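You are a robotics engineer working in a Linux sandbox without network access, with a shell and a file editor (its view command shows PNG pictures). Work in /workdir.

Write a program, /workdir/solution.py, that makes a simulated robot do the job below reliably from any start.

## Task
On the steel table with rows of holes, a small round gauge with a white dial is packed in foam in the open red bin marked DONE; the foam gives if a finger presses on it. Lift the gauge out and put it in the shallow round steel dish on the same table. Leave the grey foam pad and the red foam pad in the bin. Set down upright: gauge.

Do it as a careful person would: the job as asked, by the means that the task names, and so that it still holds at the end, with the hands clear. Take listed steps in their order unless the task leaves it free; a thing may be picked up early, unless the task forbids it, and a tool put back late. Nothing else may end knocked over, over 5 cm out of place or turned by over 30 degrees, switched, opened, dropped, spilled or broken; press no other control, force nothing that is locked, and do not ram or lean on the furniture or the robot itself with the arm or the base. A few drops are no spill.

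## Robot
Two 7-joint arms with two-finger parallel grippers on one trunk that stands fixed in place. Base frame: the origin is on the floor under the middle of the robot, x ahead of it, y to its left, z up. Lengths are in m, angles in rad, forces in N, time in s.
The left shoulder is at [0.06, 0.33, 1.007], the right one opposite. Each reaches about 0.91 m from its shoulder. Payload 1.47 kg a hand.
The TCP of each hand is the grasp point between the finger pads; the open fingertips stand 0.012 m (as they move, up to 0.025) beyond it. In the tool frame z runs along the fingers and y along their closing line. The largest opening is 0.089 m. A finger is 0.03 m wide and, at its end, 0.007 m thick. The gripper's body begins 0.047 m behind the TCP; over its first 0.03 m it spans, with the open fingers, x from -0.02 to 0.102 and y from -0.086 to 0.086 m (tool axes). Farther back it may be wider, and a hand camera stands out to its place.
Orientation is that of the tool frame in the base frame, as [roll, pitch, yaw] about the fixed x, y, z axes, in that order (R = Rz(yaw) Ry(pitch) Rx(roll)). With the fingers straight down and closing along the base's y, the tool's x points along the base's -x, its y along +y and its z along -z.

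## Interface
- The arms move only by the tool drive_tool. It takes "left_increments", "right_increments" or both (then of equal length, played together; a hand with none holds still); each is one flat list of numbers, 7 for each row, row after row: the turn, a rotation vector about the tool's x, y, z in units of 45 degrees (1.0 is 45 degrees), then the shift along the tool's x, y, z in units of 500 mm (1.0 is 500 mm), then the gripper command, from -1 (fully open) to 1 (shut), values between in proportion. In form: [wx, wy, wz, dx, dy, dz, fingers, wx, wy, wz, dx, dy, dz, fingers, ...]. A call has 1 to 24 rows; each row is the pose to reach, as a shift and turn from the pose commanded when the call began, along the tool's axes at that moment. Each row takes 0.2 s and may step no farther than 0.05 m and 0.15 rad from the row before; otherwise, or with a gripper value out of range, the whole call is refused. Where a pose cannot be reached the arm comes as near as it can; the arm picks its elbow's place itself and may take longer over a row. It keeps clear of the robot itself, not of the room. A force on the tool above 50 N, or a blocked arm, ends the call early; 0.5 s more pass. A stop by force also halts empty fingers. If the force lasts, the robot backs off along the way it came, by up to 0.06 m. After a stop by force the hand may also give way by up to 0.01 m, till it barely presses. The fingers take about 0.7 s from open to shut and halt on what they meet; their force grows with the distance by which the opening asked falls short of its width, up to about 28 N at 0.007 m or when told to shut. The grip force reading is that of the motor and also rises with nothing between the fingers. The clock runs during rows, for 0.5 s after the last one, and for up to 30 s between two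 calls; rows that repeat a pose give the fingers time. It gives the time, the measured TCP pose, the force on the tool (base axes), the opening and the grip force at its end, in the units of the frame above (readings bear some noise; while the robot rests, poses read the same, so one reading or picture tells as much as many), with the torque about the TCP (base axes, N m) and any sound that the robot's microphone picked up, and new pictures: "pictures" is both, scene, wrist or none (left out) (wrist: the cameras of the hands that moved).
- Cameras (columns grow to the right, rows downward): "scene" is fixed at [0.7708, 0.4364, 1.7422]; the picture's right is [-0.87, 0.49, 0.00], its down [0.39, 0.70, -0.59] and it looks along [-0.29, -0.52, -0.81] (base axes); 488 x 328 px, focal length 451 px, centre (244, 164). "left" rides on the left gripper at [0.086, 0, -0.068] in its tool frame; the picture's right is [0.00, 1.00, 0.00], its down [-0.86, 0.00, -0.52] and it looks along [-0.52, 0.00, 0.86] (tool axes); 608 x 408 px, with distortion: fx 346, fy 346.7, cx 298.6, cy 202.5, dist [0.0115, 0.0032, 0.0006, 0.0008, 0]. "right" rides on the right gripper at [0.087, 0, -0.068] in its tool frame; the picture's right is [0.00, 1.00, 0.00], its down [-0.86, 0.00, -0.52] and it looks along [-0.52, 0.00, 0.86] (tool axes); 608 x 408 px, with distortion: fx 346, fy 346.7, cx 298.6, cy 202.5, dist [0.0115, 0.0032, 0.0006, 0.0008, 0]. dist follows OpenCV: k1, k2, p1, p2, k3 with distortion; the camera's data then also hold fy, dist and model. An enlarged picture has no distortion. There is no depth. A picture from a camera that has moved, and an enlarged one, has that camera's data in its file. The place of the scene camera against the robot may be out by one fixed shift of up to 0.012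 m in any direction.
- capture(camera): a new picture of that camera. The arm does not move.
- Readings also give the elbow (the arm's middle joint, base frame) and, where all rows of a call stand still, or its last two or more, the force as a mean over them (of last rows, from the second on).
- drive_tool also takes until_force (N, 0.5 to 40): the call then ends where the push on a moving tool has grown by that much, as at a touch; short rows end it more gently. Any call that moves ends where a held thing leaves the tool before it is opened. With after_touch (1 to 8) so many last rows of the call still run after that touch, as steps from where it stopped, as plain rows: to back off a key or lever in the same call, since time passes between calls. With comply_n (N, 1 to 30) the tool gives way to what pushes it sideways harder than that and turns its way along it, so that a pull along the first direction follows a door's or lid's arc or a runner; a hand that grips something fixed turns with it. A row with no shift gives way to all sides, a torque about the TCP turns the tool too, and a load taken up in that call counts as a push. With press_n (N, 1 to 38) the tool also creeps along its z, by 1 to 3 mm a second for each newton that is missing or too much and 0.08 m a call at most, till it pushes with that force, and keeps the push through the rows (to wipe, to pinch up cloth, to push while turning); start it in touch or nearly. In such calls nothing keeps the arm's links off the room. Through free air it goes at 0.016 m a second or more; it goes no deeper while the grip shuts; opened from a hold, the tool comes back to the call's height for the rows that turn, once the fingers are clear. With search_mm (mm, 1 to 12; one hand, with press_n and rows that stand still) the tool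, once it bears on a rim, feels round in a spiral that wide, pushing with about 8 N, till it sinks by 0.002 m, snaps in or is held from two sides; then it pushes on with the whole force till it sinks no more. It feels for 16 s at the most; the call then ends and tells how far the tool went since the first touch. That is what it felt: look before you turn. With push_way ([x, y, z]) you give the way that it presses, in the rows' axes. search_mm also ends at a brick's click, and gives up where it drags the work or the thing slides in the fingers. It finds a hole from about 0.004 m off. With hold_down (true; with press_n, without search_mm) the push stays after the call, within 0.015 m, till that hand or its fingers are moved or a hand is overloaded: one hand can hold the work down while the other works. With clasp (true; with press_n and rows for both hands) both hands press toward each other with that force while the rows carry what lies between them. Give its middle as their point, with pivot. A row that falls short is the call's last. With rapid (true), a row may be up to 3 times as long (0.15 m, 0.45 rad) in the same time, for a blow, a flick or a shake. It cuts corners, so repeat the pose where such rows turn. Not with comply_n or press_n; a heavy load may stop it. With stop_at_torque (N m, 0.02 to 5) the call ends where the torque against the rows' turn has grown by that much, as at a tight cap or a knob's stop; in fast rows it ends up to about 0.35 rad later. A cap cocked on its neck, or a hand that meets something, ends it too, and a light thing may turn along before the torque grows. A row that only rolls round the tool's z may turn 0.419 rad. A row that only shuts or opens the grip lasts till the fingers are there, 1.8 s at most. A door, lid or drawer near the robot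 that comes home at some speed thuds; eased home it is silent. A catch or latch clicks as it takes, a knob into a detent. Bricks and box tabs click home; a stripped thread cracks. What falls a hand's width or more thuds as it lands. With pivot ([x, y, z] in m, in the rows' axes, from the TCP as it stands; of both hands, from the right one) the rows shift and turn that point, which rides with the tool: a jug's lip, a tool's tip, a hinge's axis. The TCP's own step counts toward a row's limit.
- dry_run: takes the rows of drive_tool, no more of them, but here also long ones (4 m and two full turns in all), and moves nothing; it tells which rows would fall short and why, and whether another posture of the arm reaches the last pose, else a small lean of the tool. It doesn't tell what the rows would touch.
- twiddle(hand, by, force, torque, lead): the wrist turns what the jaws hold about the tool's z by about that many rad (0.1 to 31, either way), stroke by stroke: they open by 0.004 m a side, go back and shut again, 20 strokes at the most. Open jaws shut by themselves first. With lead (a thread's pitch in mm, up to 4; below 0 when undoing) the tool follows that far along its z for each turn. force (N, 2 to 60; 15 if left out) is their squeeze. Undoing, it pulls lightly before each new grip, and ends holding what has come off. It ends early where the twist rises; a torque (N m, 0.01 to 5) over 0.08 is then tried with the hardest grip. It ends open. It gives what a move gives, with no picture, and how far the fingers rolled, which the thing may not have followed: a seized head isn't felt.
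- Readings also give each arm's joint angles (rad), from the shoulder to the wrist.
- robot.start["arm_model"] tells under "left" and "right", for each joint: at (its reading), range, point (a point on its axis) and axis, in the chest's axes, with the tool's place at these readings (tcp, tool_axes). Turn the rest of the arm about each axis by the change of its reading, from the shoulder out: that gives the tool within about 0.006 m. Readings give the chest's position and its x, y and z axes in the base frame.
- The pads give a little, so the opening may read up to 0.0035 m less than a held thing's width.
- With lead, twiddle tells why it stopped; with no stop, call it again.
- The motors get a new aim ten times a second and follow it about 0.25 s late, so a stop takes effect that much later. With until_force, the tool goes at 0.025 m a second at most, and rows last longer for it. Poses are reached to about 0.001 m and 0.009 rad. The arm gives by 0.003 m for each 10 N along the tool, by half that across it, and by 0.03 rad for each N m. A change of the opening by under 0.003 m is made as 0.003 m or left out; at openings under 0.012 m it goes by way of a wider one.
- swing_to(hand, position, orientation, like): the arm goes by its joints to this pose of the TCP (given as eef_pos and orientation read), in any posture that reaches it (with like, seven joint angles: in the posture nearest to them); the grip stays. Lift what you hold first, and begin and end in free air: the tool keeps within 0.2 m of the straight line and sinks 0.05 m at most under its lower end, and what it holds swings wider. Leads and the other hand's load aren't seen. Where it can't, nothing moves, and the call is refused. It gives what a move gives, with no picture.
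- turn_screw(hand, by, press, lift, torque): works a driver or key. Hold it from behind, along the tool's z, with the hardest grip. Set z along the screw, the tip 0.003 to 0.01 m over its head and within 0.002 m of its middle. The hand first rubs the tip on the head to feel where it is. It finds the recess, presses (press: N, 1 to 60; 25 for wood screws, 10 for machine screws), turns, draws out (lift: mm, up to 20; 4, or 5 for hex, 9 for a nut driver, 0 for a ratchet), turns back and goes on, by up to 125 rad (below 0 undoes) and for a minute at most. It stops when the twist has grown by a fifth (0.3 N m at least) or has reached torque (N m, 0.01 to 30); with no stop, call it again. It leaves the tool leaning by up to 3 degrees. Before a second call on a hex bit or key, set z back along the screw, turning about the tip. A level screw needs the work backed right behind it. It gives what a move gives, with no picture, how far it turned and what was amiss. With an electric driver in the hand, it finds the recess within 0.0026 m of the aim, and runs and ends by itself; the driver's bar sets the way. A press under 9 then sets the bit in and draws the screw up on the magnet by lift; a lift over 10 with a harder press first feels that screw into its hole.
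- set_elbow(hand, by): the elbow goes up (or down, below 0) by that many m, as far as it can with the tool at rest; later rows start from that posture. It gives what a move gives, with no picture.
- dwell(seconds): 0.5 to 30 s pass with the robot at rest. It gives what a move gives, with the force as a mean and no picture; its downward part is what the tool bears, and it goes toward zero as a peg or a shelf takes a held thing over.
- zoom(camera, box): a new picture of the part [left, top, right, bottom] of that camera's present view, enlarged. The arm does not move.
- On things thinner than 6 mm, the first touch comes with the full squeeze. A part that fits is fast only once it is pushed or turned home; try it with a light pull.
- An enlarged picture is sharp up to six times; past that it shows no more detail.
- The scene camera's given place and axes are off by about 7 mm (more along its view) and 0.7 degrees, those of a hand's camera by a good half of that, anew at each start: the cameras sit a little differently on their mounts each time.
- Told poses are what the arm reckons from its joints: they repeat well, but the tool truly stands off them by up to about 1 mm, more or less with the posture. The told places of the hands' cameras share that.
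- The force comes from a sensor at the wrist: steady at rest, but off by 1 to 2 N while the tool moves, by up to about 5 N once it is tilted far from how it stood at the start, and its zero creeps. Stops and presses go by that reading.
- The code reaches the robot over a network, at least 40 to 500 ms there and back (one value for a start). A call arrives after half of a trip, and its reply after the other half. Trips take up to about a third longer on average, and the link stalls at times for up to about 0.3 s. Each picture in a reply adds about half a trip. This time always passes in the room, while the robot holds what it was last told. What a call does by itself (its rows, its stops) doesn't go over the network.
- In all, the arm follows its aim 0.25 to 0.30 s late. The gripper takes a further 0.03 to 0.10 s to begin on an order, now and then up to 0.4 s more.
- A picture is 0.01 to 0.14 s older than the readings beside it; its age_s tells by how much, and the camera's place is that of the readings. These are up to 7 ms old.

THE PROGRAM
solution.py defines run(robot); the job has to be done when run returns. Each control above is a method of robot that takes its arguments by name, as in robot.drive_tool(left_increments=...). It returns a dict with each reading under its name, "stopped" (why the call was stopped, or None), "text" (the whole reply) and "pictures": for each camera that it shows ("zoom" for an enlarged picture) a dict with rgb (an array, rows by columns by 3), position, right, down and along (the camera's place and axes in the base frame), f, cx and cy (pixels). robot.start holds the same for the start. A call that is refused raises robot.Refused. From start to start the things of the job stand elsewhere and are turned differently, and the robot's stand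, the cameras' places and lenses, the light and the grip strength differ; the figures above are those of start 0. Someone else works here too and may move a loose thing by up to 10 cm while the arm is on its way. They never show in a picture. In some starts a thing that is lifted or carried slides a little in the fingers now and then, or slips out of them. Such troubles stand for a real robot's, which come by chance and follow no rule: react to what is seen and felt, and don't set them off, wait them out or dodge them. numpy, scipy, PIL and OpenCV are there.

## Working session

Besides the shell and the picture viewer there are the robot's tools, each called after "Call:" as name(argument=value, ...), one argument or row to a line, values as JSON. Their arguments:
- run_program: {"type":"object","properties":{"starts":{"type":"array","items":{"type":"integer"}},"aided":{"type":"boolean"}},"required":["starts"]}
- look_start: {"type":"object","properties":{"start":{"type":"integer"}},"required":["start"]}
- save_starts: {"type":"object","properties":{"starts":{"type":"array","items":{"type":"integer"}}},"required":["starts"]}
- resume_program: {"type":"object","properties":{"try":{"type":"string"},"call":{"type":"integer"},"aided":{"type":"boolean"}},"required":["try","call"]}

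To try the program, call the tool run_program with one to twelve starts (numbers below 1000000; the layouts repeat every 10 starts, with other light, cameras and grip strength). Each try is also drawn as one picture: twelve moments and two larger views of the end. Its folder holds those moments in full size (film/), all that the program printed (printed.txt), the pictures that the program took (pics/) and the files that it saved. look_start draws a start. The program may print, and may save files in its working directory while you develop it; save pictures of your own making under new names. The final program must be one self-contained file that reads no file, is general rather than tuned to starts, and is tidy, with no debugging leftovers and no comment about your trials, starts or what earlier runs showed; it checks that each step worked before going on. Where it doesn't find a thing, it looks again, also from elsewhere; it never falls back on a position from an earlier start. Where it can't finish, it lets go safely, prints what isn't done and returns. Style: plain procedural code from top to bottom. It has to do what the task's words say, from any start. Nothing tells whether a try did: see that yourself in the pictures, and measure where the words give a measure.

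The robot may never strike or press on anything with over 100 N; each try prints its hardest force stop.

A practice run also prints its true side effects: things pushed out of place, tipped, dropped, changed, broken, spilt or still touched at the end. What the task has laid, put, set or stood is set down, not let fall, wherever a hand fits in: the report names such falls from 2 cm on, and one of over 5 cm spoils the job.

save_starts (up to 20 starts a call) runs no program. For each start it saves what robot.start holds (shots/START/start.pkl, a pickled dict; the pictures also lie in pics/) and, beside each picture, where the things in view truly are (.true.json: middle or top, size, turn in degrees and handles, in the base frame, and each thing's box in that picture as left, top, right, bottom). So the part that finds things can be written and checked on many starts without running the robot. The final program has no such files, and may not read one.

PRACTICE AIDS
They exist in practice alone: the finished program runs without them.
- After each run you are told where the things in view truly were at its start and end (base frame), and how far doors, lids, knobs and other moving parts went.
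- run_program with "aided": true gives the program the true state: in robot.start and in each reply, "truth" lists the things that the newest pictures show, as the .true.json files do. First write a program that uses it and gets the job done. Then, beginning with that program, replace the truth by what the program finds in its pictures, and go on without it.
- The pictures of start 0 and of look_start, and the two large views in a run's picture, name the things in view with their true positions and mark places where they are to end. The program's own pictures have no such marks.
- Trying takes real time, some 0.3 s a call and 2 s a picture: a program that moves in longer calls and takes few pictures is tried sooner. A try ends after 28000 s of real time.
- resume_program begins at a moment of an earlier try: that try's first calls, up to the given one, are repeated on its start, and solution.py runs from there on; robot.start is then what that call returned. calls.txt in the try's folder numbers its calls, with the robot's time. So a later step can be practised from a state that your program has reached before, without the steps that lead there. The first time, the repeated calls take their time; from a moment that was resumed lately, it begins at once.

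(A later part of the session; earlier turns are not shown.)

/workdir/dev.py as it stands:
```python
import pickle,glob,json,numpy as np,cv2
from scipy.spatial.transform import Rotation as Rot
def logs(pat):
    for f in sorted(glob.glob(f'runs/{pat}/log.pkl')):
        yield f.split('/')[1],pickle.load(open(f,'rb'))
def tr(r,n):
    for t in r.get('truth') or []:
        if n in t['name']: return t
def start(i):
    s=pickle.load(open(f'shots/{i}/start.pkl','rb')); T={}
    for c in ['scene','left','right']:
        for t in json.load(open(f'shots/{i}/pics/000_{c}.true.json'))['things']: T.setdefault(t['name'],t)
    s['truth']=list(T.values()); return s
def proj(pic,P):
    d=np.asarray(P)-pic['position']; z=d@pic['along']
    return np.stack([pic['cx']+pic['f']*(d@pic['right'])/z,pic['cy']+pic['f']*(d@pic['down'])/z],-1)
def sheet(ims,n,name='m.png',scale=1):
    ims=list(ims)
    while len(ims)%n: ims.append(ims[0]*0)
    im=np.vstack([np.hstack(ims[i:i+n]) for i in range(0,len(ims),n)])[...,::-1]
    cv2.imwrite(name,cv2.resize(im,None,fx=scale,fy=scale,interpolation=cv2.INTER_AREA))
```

View /workdir/m.png

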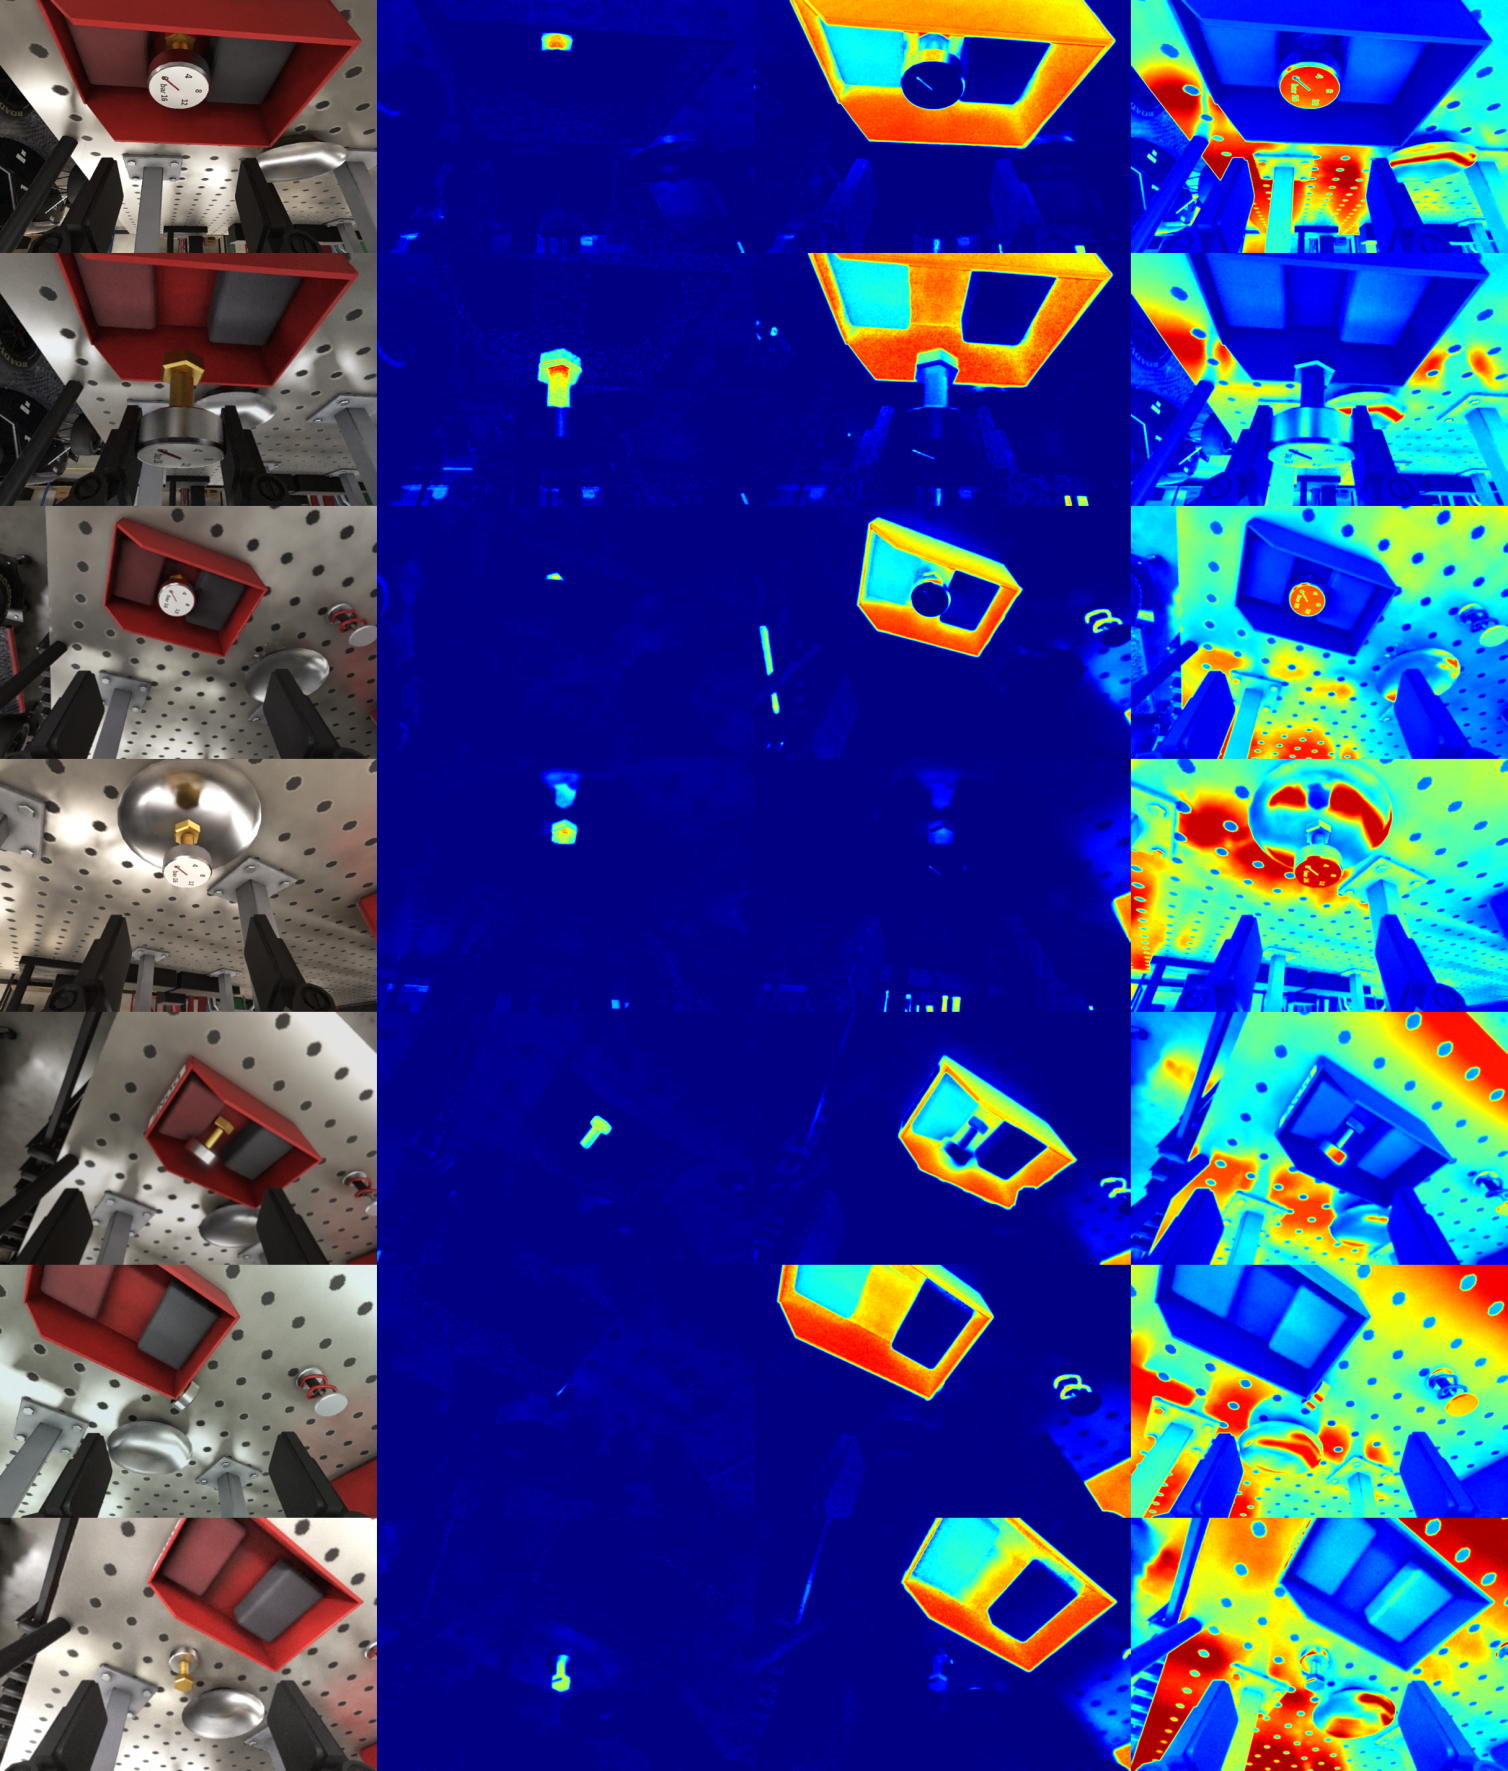

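```bash
cd /workdir; cat > t.py <<'E'
from dev import *
for i in range(0,20,3):
    s=start(i)
    print(i,{c:(p['rgb'].shape[:2],round(p['f']),p.get('model'),np.round(p.get('dist',0),3).tolist()) for c,p in s['pictures'].items()})
    print('   ',s['left_eef_pos'],s['left_orientation'],s['right_eef_pos'])
for i in range(10):
    s=start(i); print(i,tr(s,'bin')['centre'],tr(s,'dish')['centre'],s['left_eef_pos'],np.round(s['pictures']['scene']['position'],2))
L=next(logs('009_start25'))[1]
r=L[9]; p=r['pictures']['left']; b=np.array(tr(r,'bin')['centre']); print(tr(r,'bin'))
im=cv2.resize(p['rgb'],None,fx=2,fy=2,interpolation=cv2.INTER_CUBIC)
L=next(logs('006_start1'))[1]
r2=L[1]; p2=r2['pictures']['left']; b2=np.array(tr(r2,'bin')['centre'])
im2=cv2.resize(p2['rgb'],None,fx=2,fy=2,interpolation=cv2.INTER_CUBIC)
for im_,p_,b_ in((im,p,b),(im2,p2,b2)):
  for u,z in[(-.085,.9),(.085,.9),(.085,.975),(-.05,.975),(-.085,.945)]:
    for v in(-.0525,.0525):
        q=proj(p_,[b_[0]+(u+v)/2**.5,b_[1]+(u-v)/2**.5,z])*2
        cv2.circle(im_,tuple(int(x) for x in q),3,(0,255,0),-1)
sheet([im,im2],1,scale=0.9)
E
python t.py
```

```text
0 {'scene': ((328, 488), 451, None, 0), 'right': ((408, 608), 346, 'radial', [0.012, 0.003, 0.001, 0.001, 0.0]), 'left': ((408, 608), 346, 'radial', [0.012, 0.003, 0.001, 0.001, 0.0])}
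    [0.3585, 0.1577, 1.2596] [3.142, 0.0, -3.141] [0.3034, -0.1032, 1.2091]
3 {'scene': ((328, 488), 451, None, 0), 'right': ((408, 608), 346, 'radial', [0.012, 0.003, 0.001, 0.001, 0.0]), 'left': ((408, 608), 346, 'radial', [0.012, 0.003, 0.001, 0.001, 0.0])}
    [0.3346, 0.2029, 1.2121] [3.141, 0.0, 3.142] [0.2938, -0.1267, 1.1702]
6 {'scene': ((328, 488), 446, None, 0), 'right': ((408, 608), 346, 'radial', [0.012, 0.003, 0.001, 0.001, 0.0]), 'left': ((408, 608), 346, 'radial', [0.012, 0.003, 0.001, 0.001, 0.0])}
    [0.3628, 0.1478, 1.1698] [3.14, -0.002, -3.14] [0.299, -0.1149, 1.249]
9 {'scene': ((328, 488), 451, None, 0), 'right': ((408, 608), 346, 'radial', [0.012, 0.003, 0.001, 0.001, 0.0]), 'left': ((408, 608), 346, 'radial', [0.012, 0.003, 0.001, 0.001, 0.0])}
    [0.326, 0.2169, 1.1679] [3.142, 0.002, 3.141] [0.3175, -0.0435, 1.1791]
12 {'scene': ((328, 488), 451, None, 0), 'right': ((408, 608), 346, 'radial', [0.012, 0.003, 0.001, 0.001, 0.0]), 'left': ((408, 608), 346, 'radial', [0.012, 0.003, 0.001, 0.001, 0.0])}
    [0.3137, 0.2341, 1.1946] [3.141, 0.0, 3.142] [0.3878, -0.0542, 1.2043]
15 {'scene': ((328, 488), 451, None, 0), 'right': ((408, 608), 346, 'radial', [0.012, 0.003, 0.001, 0.001, 0.0]), 'left': ((408, 608), 346, 'radial', [0.012, 0.003, 0.001, 0.001, 0.0])}
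    [0.3084, 0.2415, 1.1668] [-3.141, 0.0, -3.14] [0.4576, -0.0703, 1.1643]
18 {'scene': ((328, 488), 451, None, 0), 'right': ((408, 608), 346, 'radial', [0.012, 0.003, 0.001, 0.001, 0.0]), 'left': ((408, 608), 346, 'radial', [0.012, 0.003, 0.001, 0.001, 0.0])}
    [0.3096, 0.2393, 1.1903] [-3.141, 0.001, 3.141] [0.389, -0.0429, 1.2399]
0 [0.53, 0.106, 0.937] [0.744, 0.04, 0.914] [0.3585, 0.1577, 1.2596] [0.77 0.44 1.74]
1 [0.424, 0.142, 0.937] [0.687, 0.143, 0.914] [0.2969, 0.2551, 1.2224] [0.59 0.63 1.69]
2 [0.46, 0.106, 0.937] [0.725, 0.106, 0.914] [0.3325, 0.2071, 1.1941] [0.44 0.62 1.69]
3 [0.495, 0.071, 0.937] [0.712, 0.005, 0.914] [0.3346, 0.2029, 1.2121] [0.42 0.69 1.55]
4 [0.46, 0.106, 0.937] [0.681, 0.054, 0.914] [0.3506, 0.1736, 1.1666] [0.9  0.6  2.06]
5 [0.424, 0.142, 0.937] [0.52, 0.021, 0.914] [0.3488, 0.1781, 1.1925] [0.39 0.59 1.57]
6 [0.495, 0.071, 0.937] [0.733, 0.029, 0.914] [0.3628, 0.1478, 1.1698] [0.82 0.39 1.74]
7 [0.495, 0.141, 0.937] [0.707, 0.058, 0.914] [0.3354, 0.2022, 1.1566] [ 0.89 -0.22  1.72]
8 [0.46, 0.177, 0.937] [0.679, 0.176, 0.914] [0.2863, 0.266, 1.2571] [0.49 0.68 1.69]
9 [0.46, 0.106, 0.937] [0.698, 0.2, 0.914] [0.326, 0.2169, 1.1679] [ 0.41 -0.33  1.72]
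{'name': 'finished parts bin', 'centre': [0.424, 0.141, 0.937], 'size': [0.105, 0.17, 0.075], 'yaw': -45.0, 'tilt': 0, 'foot_top_z': [0.9, 0.975]}
```

View /workdir/m.png

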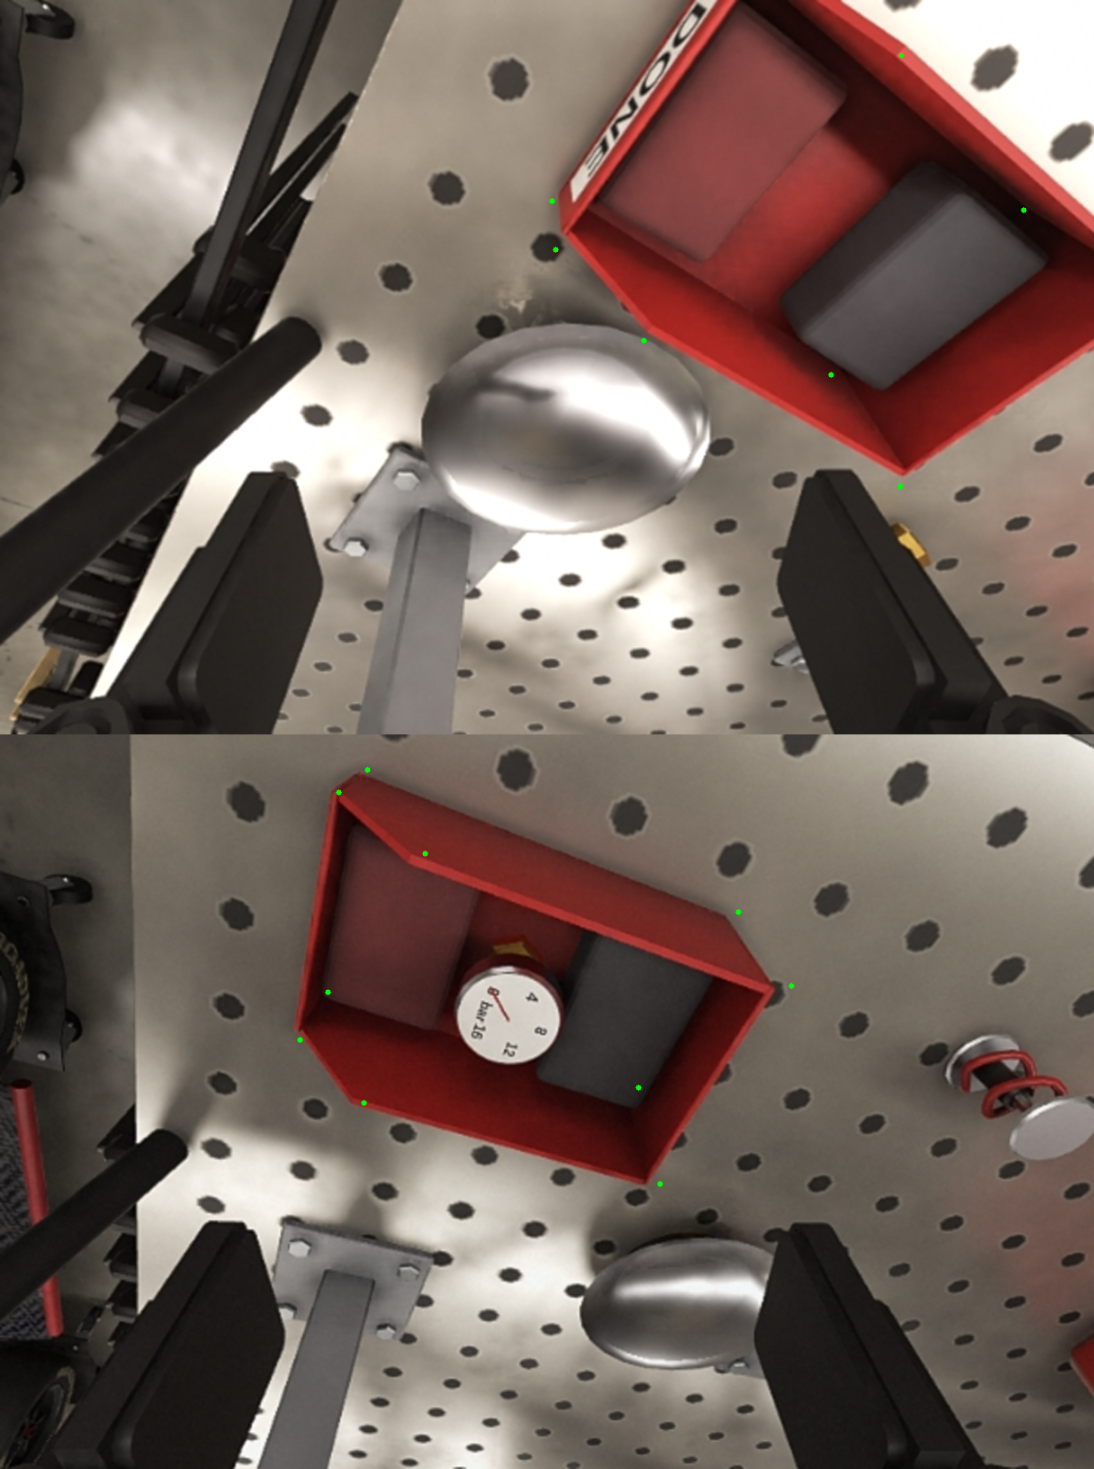

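```bash
cd /workdir; cat > p_head.py <<'E'
"""Lift the gauge out of its foam in the red bin and stand it upright in the steel dish."""
import cv2
import numpy as np
from scipy import ndimage
from scipy.spatial.transform import Rotation

TABLE = 0.90
BIN_HALF_LENGTH, BIN_HALF_WIDTH, BIN_HEIGHT, BIN_FLOOR = 0.085, 0.0525, 0.075, 0.004
BIN_FRONT = 0.042
DISH_RADIUS, DISH_HEIGHT = 0.072, 0.028
PLATE_HALF, PLATE_HEIGHT = 0.05, 0.008
# The gauge as cylinders (radius, from, to) along its axis, counted from its middle.
FOOT, STEM, CASE = (0.0142, -0.029, -0.018), (0.0065, -0.018, 0.012), (0.022, 0.012, 0.028)
DIAL_RADIUS, HALF_GAUGE = 0.0203, 0.029
UP = np.array([0.0, 0.0, 1.0])
CELL = 0.002
RANDOM = np.random.default_rng(0)
E
cat > p_see.py <<'E'


# ---------------------------------------------------------------- pictures

def unit(v):
    return v / np.linalg.norm(v, axis=-1, keepdims=True)


def level(angle):
    """Horizontal unit vector(s) at this heading."""
    return np.stack([np.cos(angle), np.sin(angle), np.zeros_like(angle)], axis=-1)


def view_of(picture):
    """The picture's camera with maps of brass, red and brightness, freed of the colour cast."""
    image = cv2.GaussianBlur(picture['rgb'].astype(np.float32), (0, 0), 0.8) + 4
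    high, low = image.max(axis=2), image.min(axis=2)
    plain = image[(low > 0.65 * high) & (low > 50) & (high < 240)]
    if len(plain) > 500:
        image /= np.median(plain / plain.mean(axis=1, keepdims=True), axis=0)
    r, g, b = cv2.split(image)
    return dict(picture,
                brass=np.clip(((g - b) / (g + b + 20) - 0.13) / 0.05, -1, 1),
                red=np.clip(((r - g) / (r + g + 20) - 0.17) / 0.05, -1, 1),
                white=np.log(image.min(axis=2) + 30),
                grey=np.log(image.mean(axis=2) + 30))


def pixels(view, points):
    """Column and row at which each point shows; far outside the picture if it is behind the camera."""
    ray = points - view['position']
    depth = np.maximum(ray @ view['along'], 1e-3)
    x, y = np.clip(ray @ view['right'] / depth, -3, 3), np.clip(ray @ view['down'] / depth, -3, 3)
    k1, k2, p1, p2, k3 = view.get('dist', np.zeros(5))
    r2 = x * x + y * y
    radial = 1 + r2 * (k1 + r2 * (k2 + r2 * k3))
    x, y = (x * radial + 2 * p1 * x * y + p2 * (r2 + 2 * x * x),
            y * radial + 2 * p2 * x * y + p1 * (r2 + 2 * y * y))
    return view['cx'] + view['f'] * x, view['cy'] + view.get('fy', view['f']) * y


def read(view, name, points):
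    """A map's values where the points show; NaN outside the picture."""
    column, row = pixels(view, points)
    return ndimage.map_coordinates(view[name], [row, column], order=1, cval=np.nan)


def grid(centre, reach, height):
    """Points of a square horizontal grid round the centre."""
    steps = np.arange(-reach, reach + CELL / 2, CELL)
    x, y = np.meshgrid(centre[0] + steps, centre[1] + steps)
    return np.stack([x, y, np.full_like(x, height)], axis=-1)


def peaks(score, points, apart, count):
    """The highest local peaks of a score over a grid, as (value, point)."""
    top = score == ndimage.maximum_filter(score, int(apart / CELL))
    order = np.argsort(-score[top])[:count]
    return list(zip(score[top][order], points[top][order]))


def rays_round(view, centre, radius, count):
    """Evenly spread rays through a disc round the centre: directions and the points on the disc."""
    ahead = unit(centre - view['position'])
    side = unit(np.cross(ahead, view['down']))
    index = np.arange(count) + 0.5
    turn, out = index * 2.39996 + RANDOM.uniform(0, 6.28), radius * np.sqrt(index / count)
    points = centre + np.outer(out * np.cos(turn), side) + np.outer(out * np.sin(turn), np.cross(ahead, side))
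    return unit(points - view['position']), points


def climb(score, mean, spread, rounds, count=160):
    """Cross-entropy search for the parameters with the highest score."""
    cover = np.diag(np.square(spread))
    for _ in range(rounds):
        tries = RANDOM.multivariate_normal(mean, cover, count)
        best = tries[np.argsort(-score(tries, mean))[:count // 6]]
        cover = 0.3 * cover + 0.7 * (best - mean).T @ (best - mean) / len(best)
        mean = best.mean(axis=0)
    return mean


# ---------------------------------------------------------------- the bin

def bin_span(bins, origin, rays):
    """Distances at which rays enter and leave the outline of each bin (x, y, heading of its back)."""
    back, left = level(bins[:, 2]), level(bins[:, 2] + np.pi / 2)
    up = np.tile(UP, (len(bins), 1))
    faces = [(back, BIN_HALF_LENGTH), (-back, BIN_HALF_LENGTH), (left, BIN_HALF_WIDTH), (-left, BIN_HALF_WIDTH),
             (up, BIN_HEIGHT), (-up, 0.0), (up - back, BIN_HALF_LENGTH + BIN_FRONT)]
    start = origin - np.column_stack([bins[:, :2], np.full(len(bins), TABLE)])
    enter, leave = 0.0, np.inf
    for normal, offset in faces:
        slope = normal @ rays.T + 1e-9
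        cross = (offset - np.sum(normal * start, axis=1))[:, None] / slope
        enter = np.maximum(enter, np.where(slope < 0, cross, 0.0))
        leave = np.minimum(leave, np.where(slope > 0, cross, np.inf))
    return enter, leave


def bin_scores(views, bins, centre, count):
    """How well each bin's outline covers a red shape, about 1 for a full match."""
    total = np.zeros(len(bins))
    for view in views:
        rays, points = rays_round(view, np.array([*centre[:2], TABLE + BIN_HEIGHT / 2]), 0.14, count)
        enter, leave = bin_span(bins, view['position'], rays)
        hit = enter < leave
        inside = np.nan_to_num(read(view, 'red_shape', points))
        total += hit @ inside / (0.5 * hit.sum(axis=1) + 0.5 * np.sum(inside > 0) + 0.02 * count)
    return total / len(views)


def find_bin(views, near, reach):
    """The bin as (x, y, heading of its back), or None."""
    points = grid(near, reach, TABLE + BIN_HEIGHT / 2)
    votes = 0.0
    for view in views:
        shape = np.where(view['grey'] < 4.4, 0.0, -1.0).astype(np.float32)
        for outline in cv2.findContours(np.uint8(view['red'] > 0), cv2.RETR_EXTERNAL, cv2.CHAIN_APPROX_SIMPLE)[0]:
            cv2.fillPoly(shape, [outline], 1.0)
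        view['red_shape'] = shape
        inside = np.float32(read(view, 'red_shape', points) > 0)
        votes = votes + cv2.GaussianBlur(inside, (0, 0), 0.04 / CELL) - cv2.GaussianBlur(inside, (0, 0), 0.08 / CELL)
    found = []
    for _, seed in peaks(votes, points, 0.12, 2):
        turned = np.array([[*seed[:2], heading] for heading in np.arange(12) * np.pi / 12])
        heading = turned[np.argmax(bin_scores(views, turned, seed, 800)), 2]
        for back in (heading, heading + np.pi):
            pose = climb(lambda bins, mean: bin_scores(views, bins, mean, 1000),
                         np.array([*seed[:2], back]), [0.015, 0.015, 0.2], 8, 60)
            found.append((bin_scores(views, pose[None], pose, 8000)[0], pose))
    score, pose = max(found, key=lambda pair: pair[0])
    print('bin', [round(s, 2) for s, _ in found])
    return pose if score > 0.55 else None
E
cat > pdev.py <<'E'
from dev import *
import time
for f in ('p_head.py','p_see.py'): exec(open(f).read())
E
cat > t.py <<'E'
exec(open('pdev.py').read())
def rep(name,r,views,near,reach):
    t0=time.time(); b=find_bin(views,near,reach); T=tr(r,'bin')
    print(name,None if b is None else (np.round((b[:2]-T['centre'][:2])*1e3,1),round(np.degrees(b[2])%360,1)),round(time.time()-t0,2))
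for i in range(0,20,2):
    s=start(i)
    rep(i,s,[view_of(s['pictures'][c]) for c in ('left','right','scene')],[0.55,0.1],0.4)
for n,L in logs('009_*'):
    I=[r for r in L if r.get('pictures')][-2:]
    rep(n,I[-1] if tr(I[-1],'bin') else I[0],[view_of(r['pictures']['left']) for r in I],tr(L[0],'bin')['centre'],0.15)
E
python t.py
```

```text
bin [np.float64(0.76), np.float64(0.75), np.float64(0.15), np.float64(0.14)]
0 (array([-1.3,  1. ]), np.float64(45.3)) 0.36
bin [np.float64(0.78), np.float64(0.74), np.float64(0.21), np.float64(0.2)]
2 (array([-1.9, -0.5]), np.float64(45.0)) 0.33
bin [np.float64(0.84), np.float64(0.81), np.float64(0.28), np.float64(0.25)]
4 (array([5.7, 1.8]), np.float64(44.2)) 0.33
bin [np.float64(0.87), np.float64(0.82), np.float64(0.13), np.float64(0.13)]
6 (array([ 0.7, -2.4]), np.float64(44.1)) 0.33
bin [np.float64(0.85), np.float64(0.79), np.float64(0.32), np.float64(0.31)]
8 (array([1.9, 1. ]), np.float64(45.3)) 0.34
bin [np.float64(0.89), np.float64(0.82), np.float64(0.15), np.float64(0.15)]
10 (array([ 5.3, -1.8]), np.float64(45.3)) 0.39
bin [np.float64(0.86), np.float64(0.8), np.float64(0.22), np.float64(0.21)]
12 (array([ 6.3, -3.9]), np.float64(45.4)) 0.36
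bin [np.float64(0.84), np.float64(0.77), np.float64(0.13), np.float64(0.13)]
14 (array([ 2.9, -4.4]), np.float64(44.9)) 0.37
bin [np.float64(0.74), np.float64(0.7), np.float64(0.36), np.float64(0.33)]
16 (array([ 0.2, -5. ]), np.float64(45.2)) 0.38
bin [np.float64(0.86), np.float64(0.79), np.float64(0.18), np.float64(0.17)]
18 (array([ 1.6, -0.2]), np.float64(45.2)) 0.39
bin [np.float64(0.84), np.float64(0.84), np.float64(0.0), np.float64(0.0)]
009_start20 (array([10.1, 15.6]), np.float64(224.0)) 0.2
bin [np.float64(0.9), np.float64(0.86), np.float64(0.0), np.float64(0.0)]
009_start21 (array([4.1, 2.7]), np.float64(44.5)) 0.2
bin [np.float64(0.86), np.float64(0.8), np.float64(0.0), np.float64(0.0)]
009_start22 (array([-2.3, -0.2]), np.float64(46.8)) 0.15
bin [np.float64(0.76), np.float64(0.76), np.float64(0.0), np.float64(0.0)]
009_start23 (array([-2.5, -2.8]), np.float64(45.5)) 0.18
bin [np.float64(0.76), np.float64(0.69), np.float64(0.0), np.float64(0.0)]
009_start24 (array([16.6, 16.4]), np.float64(224.0)) 0.16
bin [np.float64(0.86), np.float64(0.85), np.float64(0.0), np.float64(0.0)]
009_start25 (array([0.6, 4.1]), np.float64(45.5)) 0.16
bin [np.float64(0.86), np.float64(0.84), np.float64(0.0), np.float64(0.0)]
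009_start26 (array([-4.7, -0.7]), np.float64(45.0)) 0.16
bin [np.float64(0.82), np.float64(0.79), np.float64(0.0), np.float64(0.0)]
009_start27 (array([ 2.3, -0. ]), np.float64(46.0)) 0.16
bin [np.float64(0.92), np.float64(0.87), np.float64(0.0), np.float64(0.0)]
009_start28 (array([ 4.1, -7.5]), np.float64(45.5)) 0.17
bin [np.float64(0.15), np.float64(0.09), np.float64(0.0), np.float64(0.0)]
009_start29 None 0.16
bin [np.float64(0.15), np.float64(0.14), np.float64(0.0), np.float64(0.0)]
009_start30 None 0.16
bin [np.float64(0.08), np.float64(0.13), np.float64(0.0), np.float64(0.0)]
009_start31 None 0.15
```

```bash
cd /workdir; sed -i 's/cv2.fillPoly(shape, \[outline\], 1.0)/cv2.fillConvexPoly(shape, cv2.convexHull(outline), 1.0)/; /print(.bin., \[round/d' p_see.py
cat > p_gauge.py <<'E'


# ---------------------------------------------------------------- the gauge

def gauge_parts(gauges, origin, rays):
    """For each gauge (middle, axis) and ray: distance to brass, to the case, and radius on the dial's plane."""
    axis = unit(gauges[:, 3:]).astype(np.float32)
    start = (origin - gauges[:, :3]).astype(np.float32)
    rays = rays.T.astype(np.float32)
    slope = axis @ rays + 1e-7
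    height = np.sum(start * axis, axis=1)[:, None]
    a = np.maximum(1 - slope * slope, 1e-6)
    b = start @ rays - slope * height
    c = np.sum(start * start, axis=1)[:, None] - height * height
    hits = []
    for radius, low, high in (FOOT, STEM, CASE):
        square = b * b - a * (c - radius * radius)
        root = np.sqrt(np.maximum(square, 0))
        first, second = (low - height) / slope, (high - height) / slope
        enter = np.maximum((-b - root) / a, np.minimum(first, second))
        leave = np.minimum((-b + root) / a, np.maximum(first, second))
        hits.append(np.where((square > 0) & (enter < leave), enter, np.inf))
    to_dial = (HALF_GAUGE - height) / slope
    on_dial = np.sqrt(np.maximum(a * to_dial * to_dial + 2 * b * to_dial + c, 0))
    return np.minimum(hits[0], hits[1]), hits[2], np.where((height > HALF_GAUGE) & (slope < 0), on_dial, np.inf)


def gauge_evidence(view, gauges, centre, radius, count, bin_pose):
    """For each gauge, in cm2: brass that is seen, brass that should be seen, and the dial's contrast to its rim."""
    rays, points = rays_round(view, centre, radius, count)
    brass, white = read(view, 'brass', points), read(view, 'white', points)
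    known = np.isfinite(brass)
    rays, brass, white = rays[known], brass[known], white[known]
    to_brass, to_case, on_dial = gauge_parts(gauges, view['position'], rays)
    sight = np.inf if bin_pose is None else bin_wall(bin_pose, view['position'], rays)
    area = np.pi * (100 * radius) ** 2 / count
    shown = np.float32(to_brass < np.minimum(to_case, sight))
    dial, rim = np.float32(on_dial < DIAL_RADIUS), np.float32((on_dial >= DIAL_RADIUS) & (on_dial < 0.0245))
    dial_size, rim_size = dial.sum(axis=1), rim.sum(axis=1)
    contrast = (dial @ white / (dial_size + 1e-6) - rim @ white / (rim_size + 1e-6)) * (np.minimum(dial_size, rim_size) > 3)
    return shown @ (brass + 1) / 2 * area, shown.sum(axis=1) * area, np.sqrt(dial_size * area * 13) * contrast


def bin_wall(bin_pose, origin, rays):
    """Distance at which each ray meets one of the bin's walls."""
    enter, leave = (span[0] for span in bin_span(bin_pose[None], origin, rays))
    point = origin + rays * enter[:, None] - np.array([*bin_pose[:2], TABLE])
    opening = np.minimum(BIN_HEIGHT, BIN_HALF_LENGTH + BIN_FRONT + point @ level(bin_pose[2]))
    return np.where(enter < leave, np.where(point[:, 2] > opening - 1e-4, leave, enter) + 0.008, np.inf)


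def gauge_scores(views, gauges, centre, radius, count, bin_pose):
    total = 0.0
    for view in views:
        seen, due, dial = gauge_evidence(view, gauges, centre, radius, count, bin_pose)
        total = total + 2 * seen - due + dial
    return total / len(views)


def fit_gauge(views, gauge, shift, swing, bin_pose, keep=lambda gauges: gauges):
    """Refine a gauge's middle and axis; keep() puts candidates where the gauge can be."""
    for rounds, count, radius, scale in ((9, 700, 0.042 + 1.5 * shift, 1.0), (8, 2200, 0.04, 0.25)):
        gauge = climb(lambda gauges, mean: gauge_scores(views, keep(gauges), keep(mean[None])[0, :3], radius, count, bin_pose),
                      gauge, scale * np.repeat([shift, swing], 3), rounds, 120)
        gauge = keep(gauge[None])[0]
        gauge[3:] = unit(gauge[3:])
    return gauge


def gauge_quality(views, gauge, bin_pose):
    """Evidence averaged over the views: brass seen, brass due, dial contrast."""
    return np.mean([gauge_evidence(view, gauge[None], gauge[:3], 0.04, 6000, bin_pose) for view in views], axis=0)[:, 0]


def gauge_hints(view, near, reach):
    """Places that look like brass or like a dial, as (point, where along the gauge's axis that would be)."""
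    points = grid(near, reach, TABLE + 0.03)
    brass = cv2.GaussianBlur(np.float32(read(view, 'brass', points) > 0), (0, 0), 0.006 / CELL)
    hints = [(point, -0.012) for value, point in peaks(brass, points, 0.05, 3) if value > 0.08]
    points = grid(near, reach, TABLE + 0.06)
    white = np.float32(np.nan_to_num(read(view, 'white', points), nan=6.0))
    ring = np.hypot(*np.mgrid[-15:16, -15:16]) * CELL
    disc = cv2.blur(white, (11, 11)) - cv2.dilate(white, np.uint8(abs(ring - 0.028) < 0.001))
    return hints + [(point, HALF_GAUGE) for value, point in peaks(disc, points, 0.05, 1) if value > 0.15]


def find_gauge(views, near, reach, bin_pose):
    """The gauge's middle and axis from two or more views, or None."""
    starts = []
    for view in views:
        for point, along in gauge_hints(view, near, reach):
            ray = (point - view['position']) / (point[2] - view['position'][2])
            axes = unit(RANDOM.normal(size=(500, 3)) + (UP * 2 if along > 0 else 0))
            axes[:40] = UP
            middles = point + np.outer(RANDOM.uniform(TABLE + 0.005, TABLE + 0.09, 500) - point[2], ray) - along * axes
            gauges = np.hstack([middles, axes])
            scores = gauge_scores(views, gauges, point + ray * 0.01, 0.085, 1800, bin_pose)
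            starts += [(scores[i], gauges[i]) for i in np.argsort(-scores)[:12]]
    chosen = []
    for score, gauge in sorted(starts, key=lambda pair: -pair[0]):
        if len(chosen) < 4 and all(np.linalg.norm((gauge - other) * [25, 25, 25, 1, 1, 1]) > 0.9 for other in chosen):
            chosen.append(gauge)
    best, best_score = None, 0.0
    for gauge in chosen:
        gauge = fit_gauge(views, gauge, 0.006, 0.25, bin_pose)
        seen, due, dial = gauge_quality(views, gauge, bin_pose)
        if 2 * seen - due + dial > best_score:
            best, best_score = gauge, 2 * seen - due + dial
    return best
E
cat > pdev.py <<'E'
from dev import *
import time
for f in ('p_head.py','p_see.py','p_gauge.py'): exec(open(f).read())
def draw(view,g,scale=3,half=60):
    im=cv2.resize(view['rgb'],None,fx=scale,fy=scale,interpolation=cv2.INTER_CUBIC)
    im=cv2.copyMakeBorder(im,*[600]*4,cv2.BORDER_CONSTANT)
    a=unit(g[3:]); e=unit(np.cross(a,[.3,.5,.1])); f=np.cross(a,e); t=np.linspace(0,6.283,36)[:,None]
    for r,h in((FOOT[0],FOOT[1]),(FOOT[0],FOOT[2]),(CASE[0],CASE[1]),(DIAL_RADIUS,HALF_GAUGE)):
        for c,w in zip(*pixels(view,g[:3]+h*a+r*(np.cos(t)*e+np.sin(t)*f))):
            cv2.circle(im,(int((c+.5)*scale)+600,int((w+.5)*scale)+600),1,(0,255,0),-1)
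    c,w=pixels(view,g[:3]); c=int(np.clip(c,0,608)*scale)+600; w=int(np.clip(w,0,408)*scale)+600
    h=int(0.05*view['f']/np.linalg.norm(g[:3]-view['position'])*scale)
    return cv2.resize(im[w-h:w+h,c-h:c+h],(200,200),interpolation=cv2.INTER_AREA)
def tilt(g): return np.degrees(np.arccos(np.clip(unit(g[3:])[2],-1,1)))
def binof(r): 
    T=tr(r,'bin'); return np.array([*T['centre'][:2],np.radians(T['yaw']+90)])
E
cat > t.py <<'E'
exec(open('pdev.py').read())
ims=[]
def rep(name,I,b):
    views=[view_of(r['pictures']['left']) for r in I]
    t0=time.time(); g=find_gauge(views,b+[0.07,0,0],0.3,b); T=tr(I[-1],'gauge') or tr(I[0],'gauge')
    if g is None: return print(name,None)
    print(name,np.round((g[:3]-T['centre'])*1e3,1),round(tilt(g)),T['tilt'],gauge_quality(views,g,b).round(1),round(time.time()-t0,2))
    ims.extend(draw(v,g) for v in views)
for n,L in logs('006_*'): rep(n,L[:2],binof(L[0]))
for n,L in logs('009_*'):
    I=[r for r in L if r.get('pictures')][-2:]
    rep(n,I,binof([r for r in L if tr(r,'bin')][-1]))
sheet(ims,8)
E
python t.py
```

```text
006_start0 [ 7.6 -1.6  4.4] 30 0 [ 0.   0.  17.1] 0.96
006_start1 [-5.8 -3.4 14.8] 10 0 [ 0.9  1.  17.4] 0.63
006_start2 [-4.5  3.  12.8] 11 0 [ 1.   1.  17.1] 0.63
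006_start3 [ 1.8 -5.  12.3] 19 0 [ 0.5  0.6 16.4] 0.85
006_start4 [-2.8 -0.9 10.2] 10 0 [ 0.9  0.9 16.8] 0.67
006_start5 [ 6.6 -2.1  8.6] 24 0 [ 0.   0.  17.9] 0.79
006_start6 [-5.8 -0.1 17.1] 12 0 [ 1.   1.1 16.4] 0.8
006_start7 [ 2.8 -2.1  4. ] 16 0 [ 0.8  1.  16.5] 0.97
006_start8 [ 9.5 -3.  13.8] 38 0 [ 0.   0.  17.1] 0.86
006_start9 [ 0.  -3.2  7.6] 17 0 [ 0.6  0.7 17.5] 0.84
009_start20 [-49.2   0.4  79.2] 41 78 [0.  0.  5.1] 0.98
009_start21 [ 11.8  -7.1 -10.8] 29 52 [2.3 3.4 9.8] 1.27
009_start22 [ 1.7 10.  26.7] 19 78 [0.9 1.  2.6] 0.85
009_start23 [ 1.5  0.  -6.1] 78 78 [3.4 4.1 3. ] 0.59
009_start24 [-45.9 -27.1  66.2] 34 78 [0.  0.  3.1] 0.7
009_start25 [-331.6 -220.6   95.4] 31 78 [0.  0.  3.6] 0.82
009_start26 [ 2.2 15.6  6.1] 65 180 [2.6 3.1 3.5] 0.83
009_start27 [  48.5 -167.1  -31.7] 45 80 [0.  0.  4.3] 0.93
009_start28 [-1.8 -5.3  6.1] 24 62 [3.8 5.9 7.7] 0.97
009_start29 [ 60.7 173.   28.6] 42 78 [0.  0.  5.5] 0.88
009_start30 [ 2.3  1.3 -2.9] 71 77 [6.7 7.4 0. ] 0.89
009_start31 [240.3 -55.2  74. ] 62 80 [0.  0.  2.9] 0.76
```

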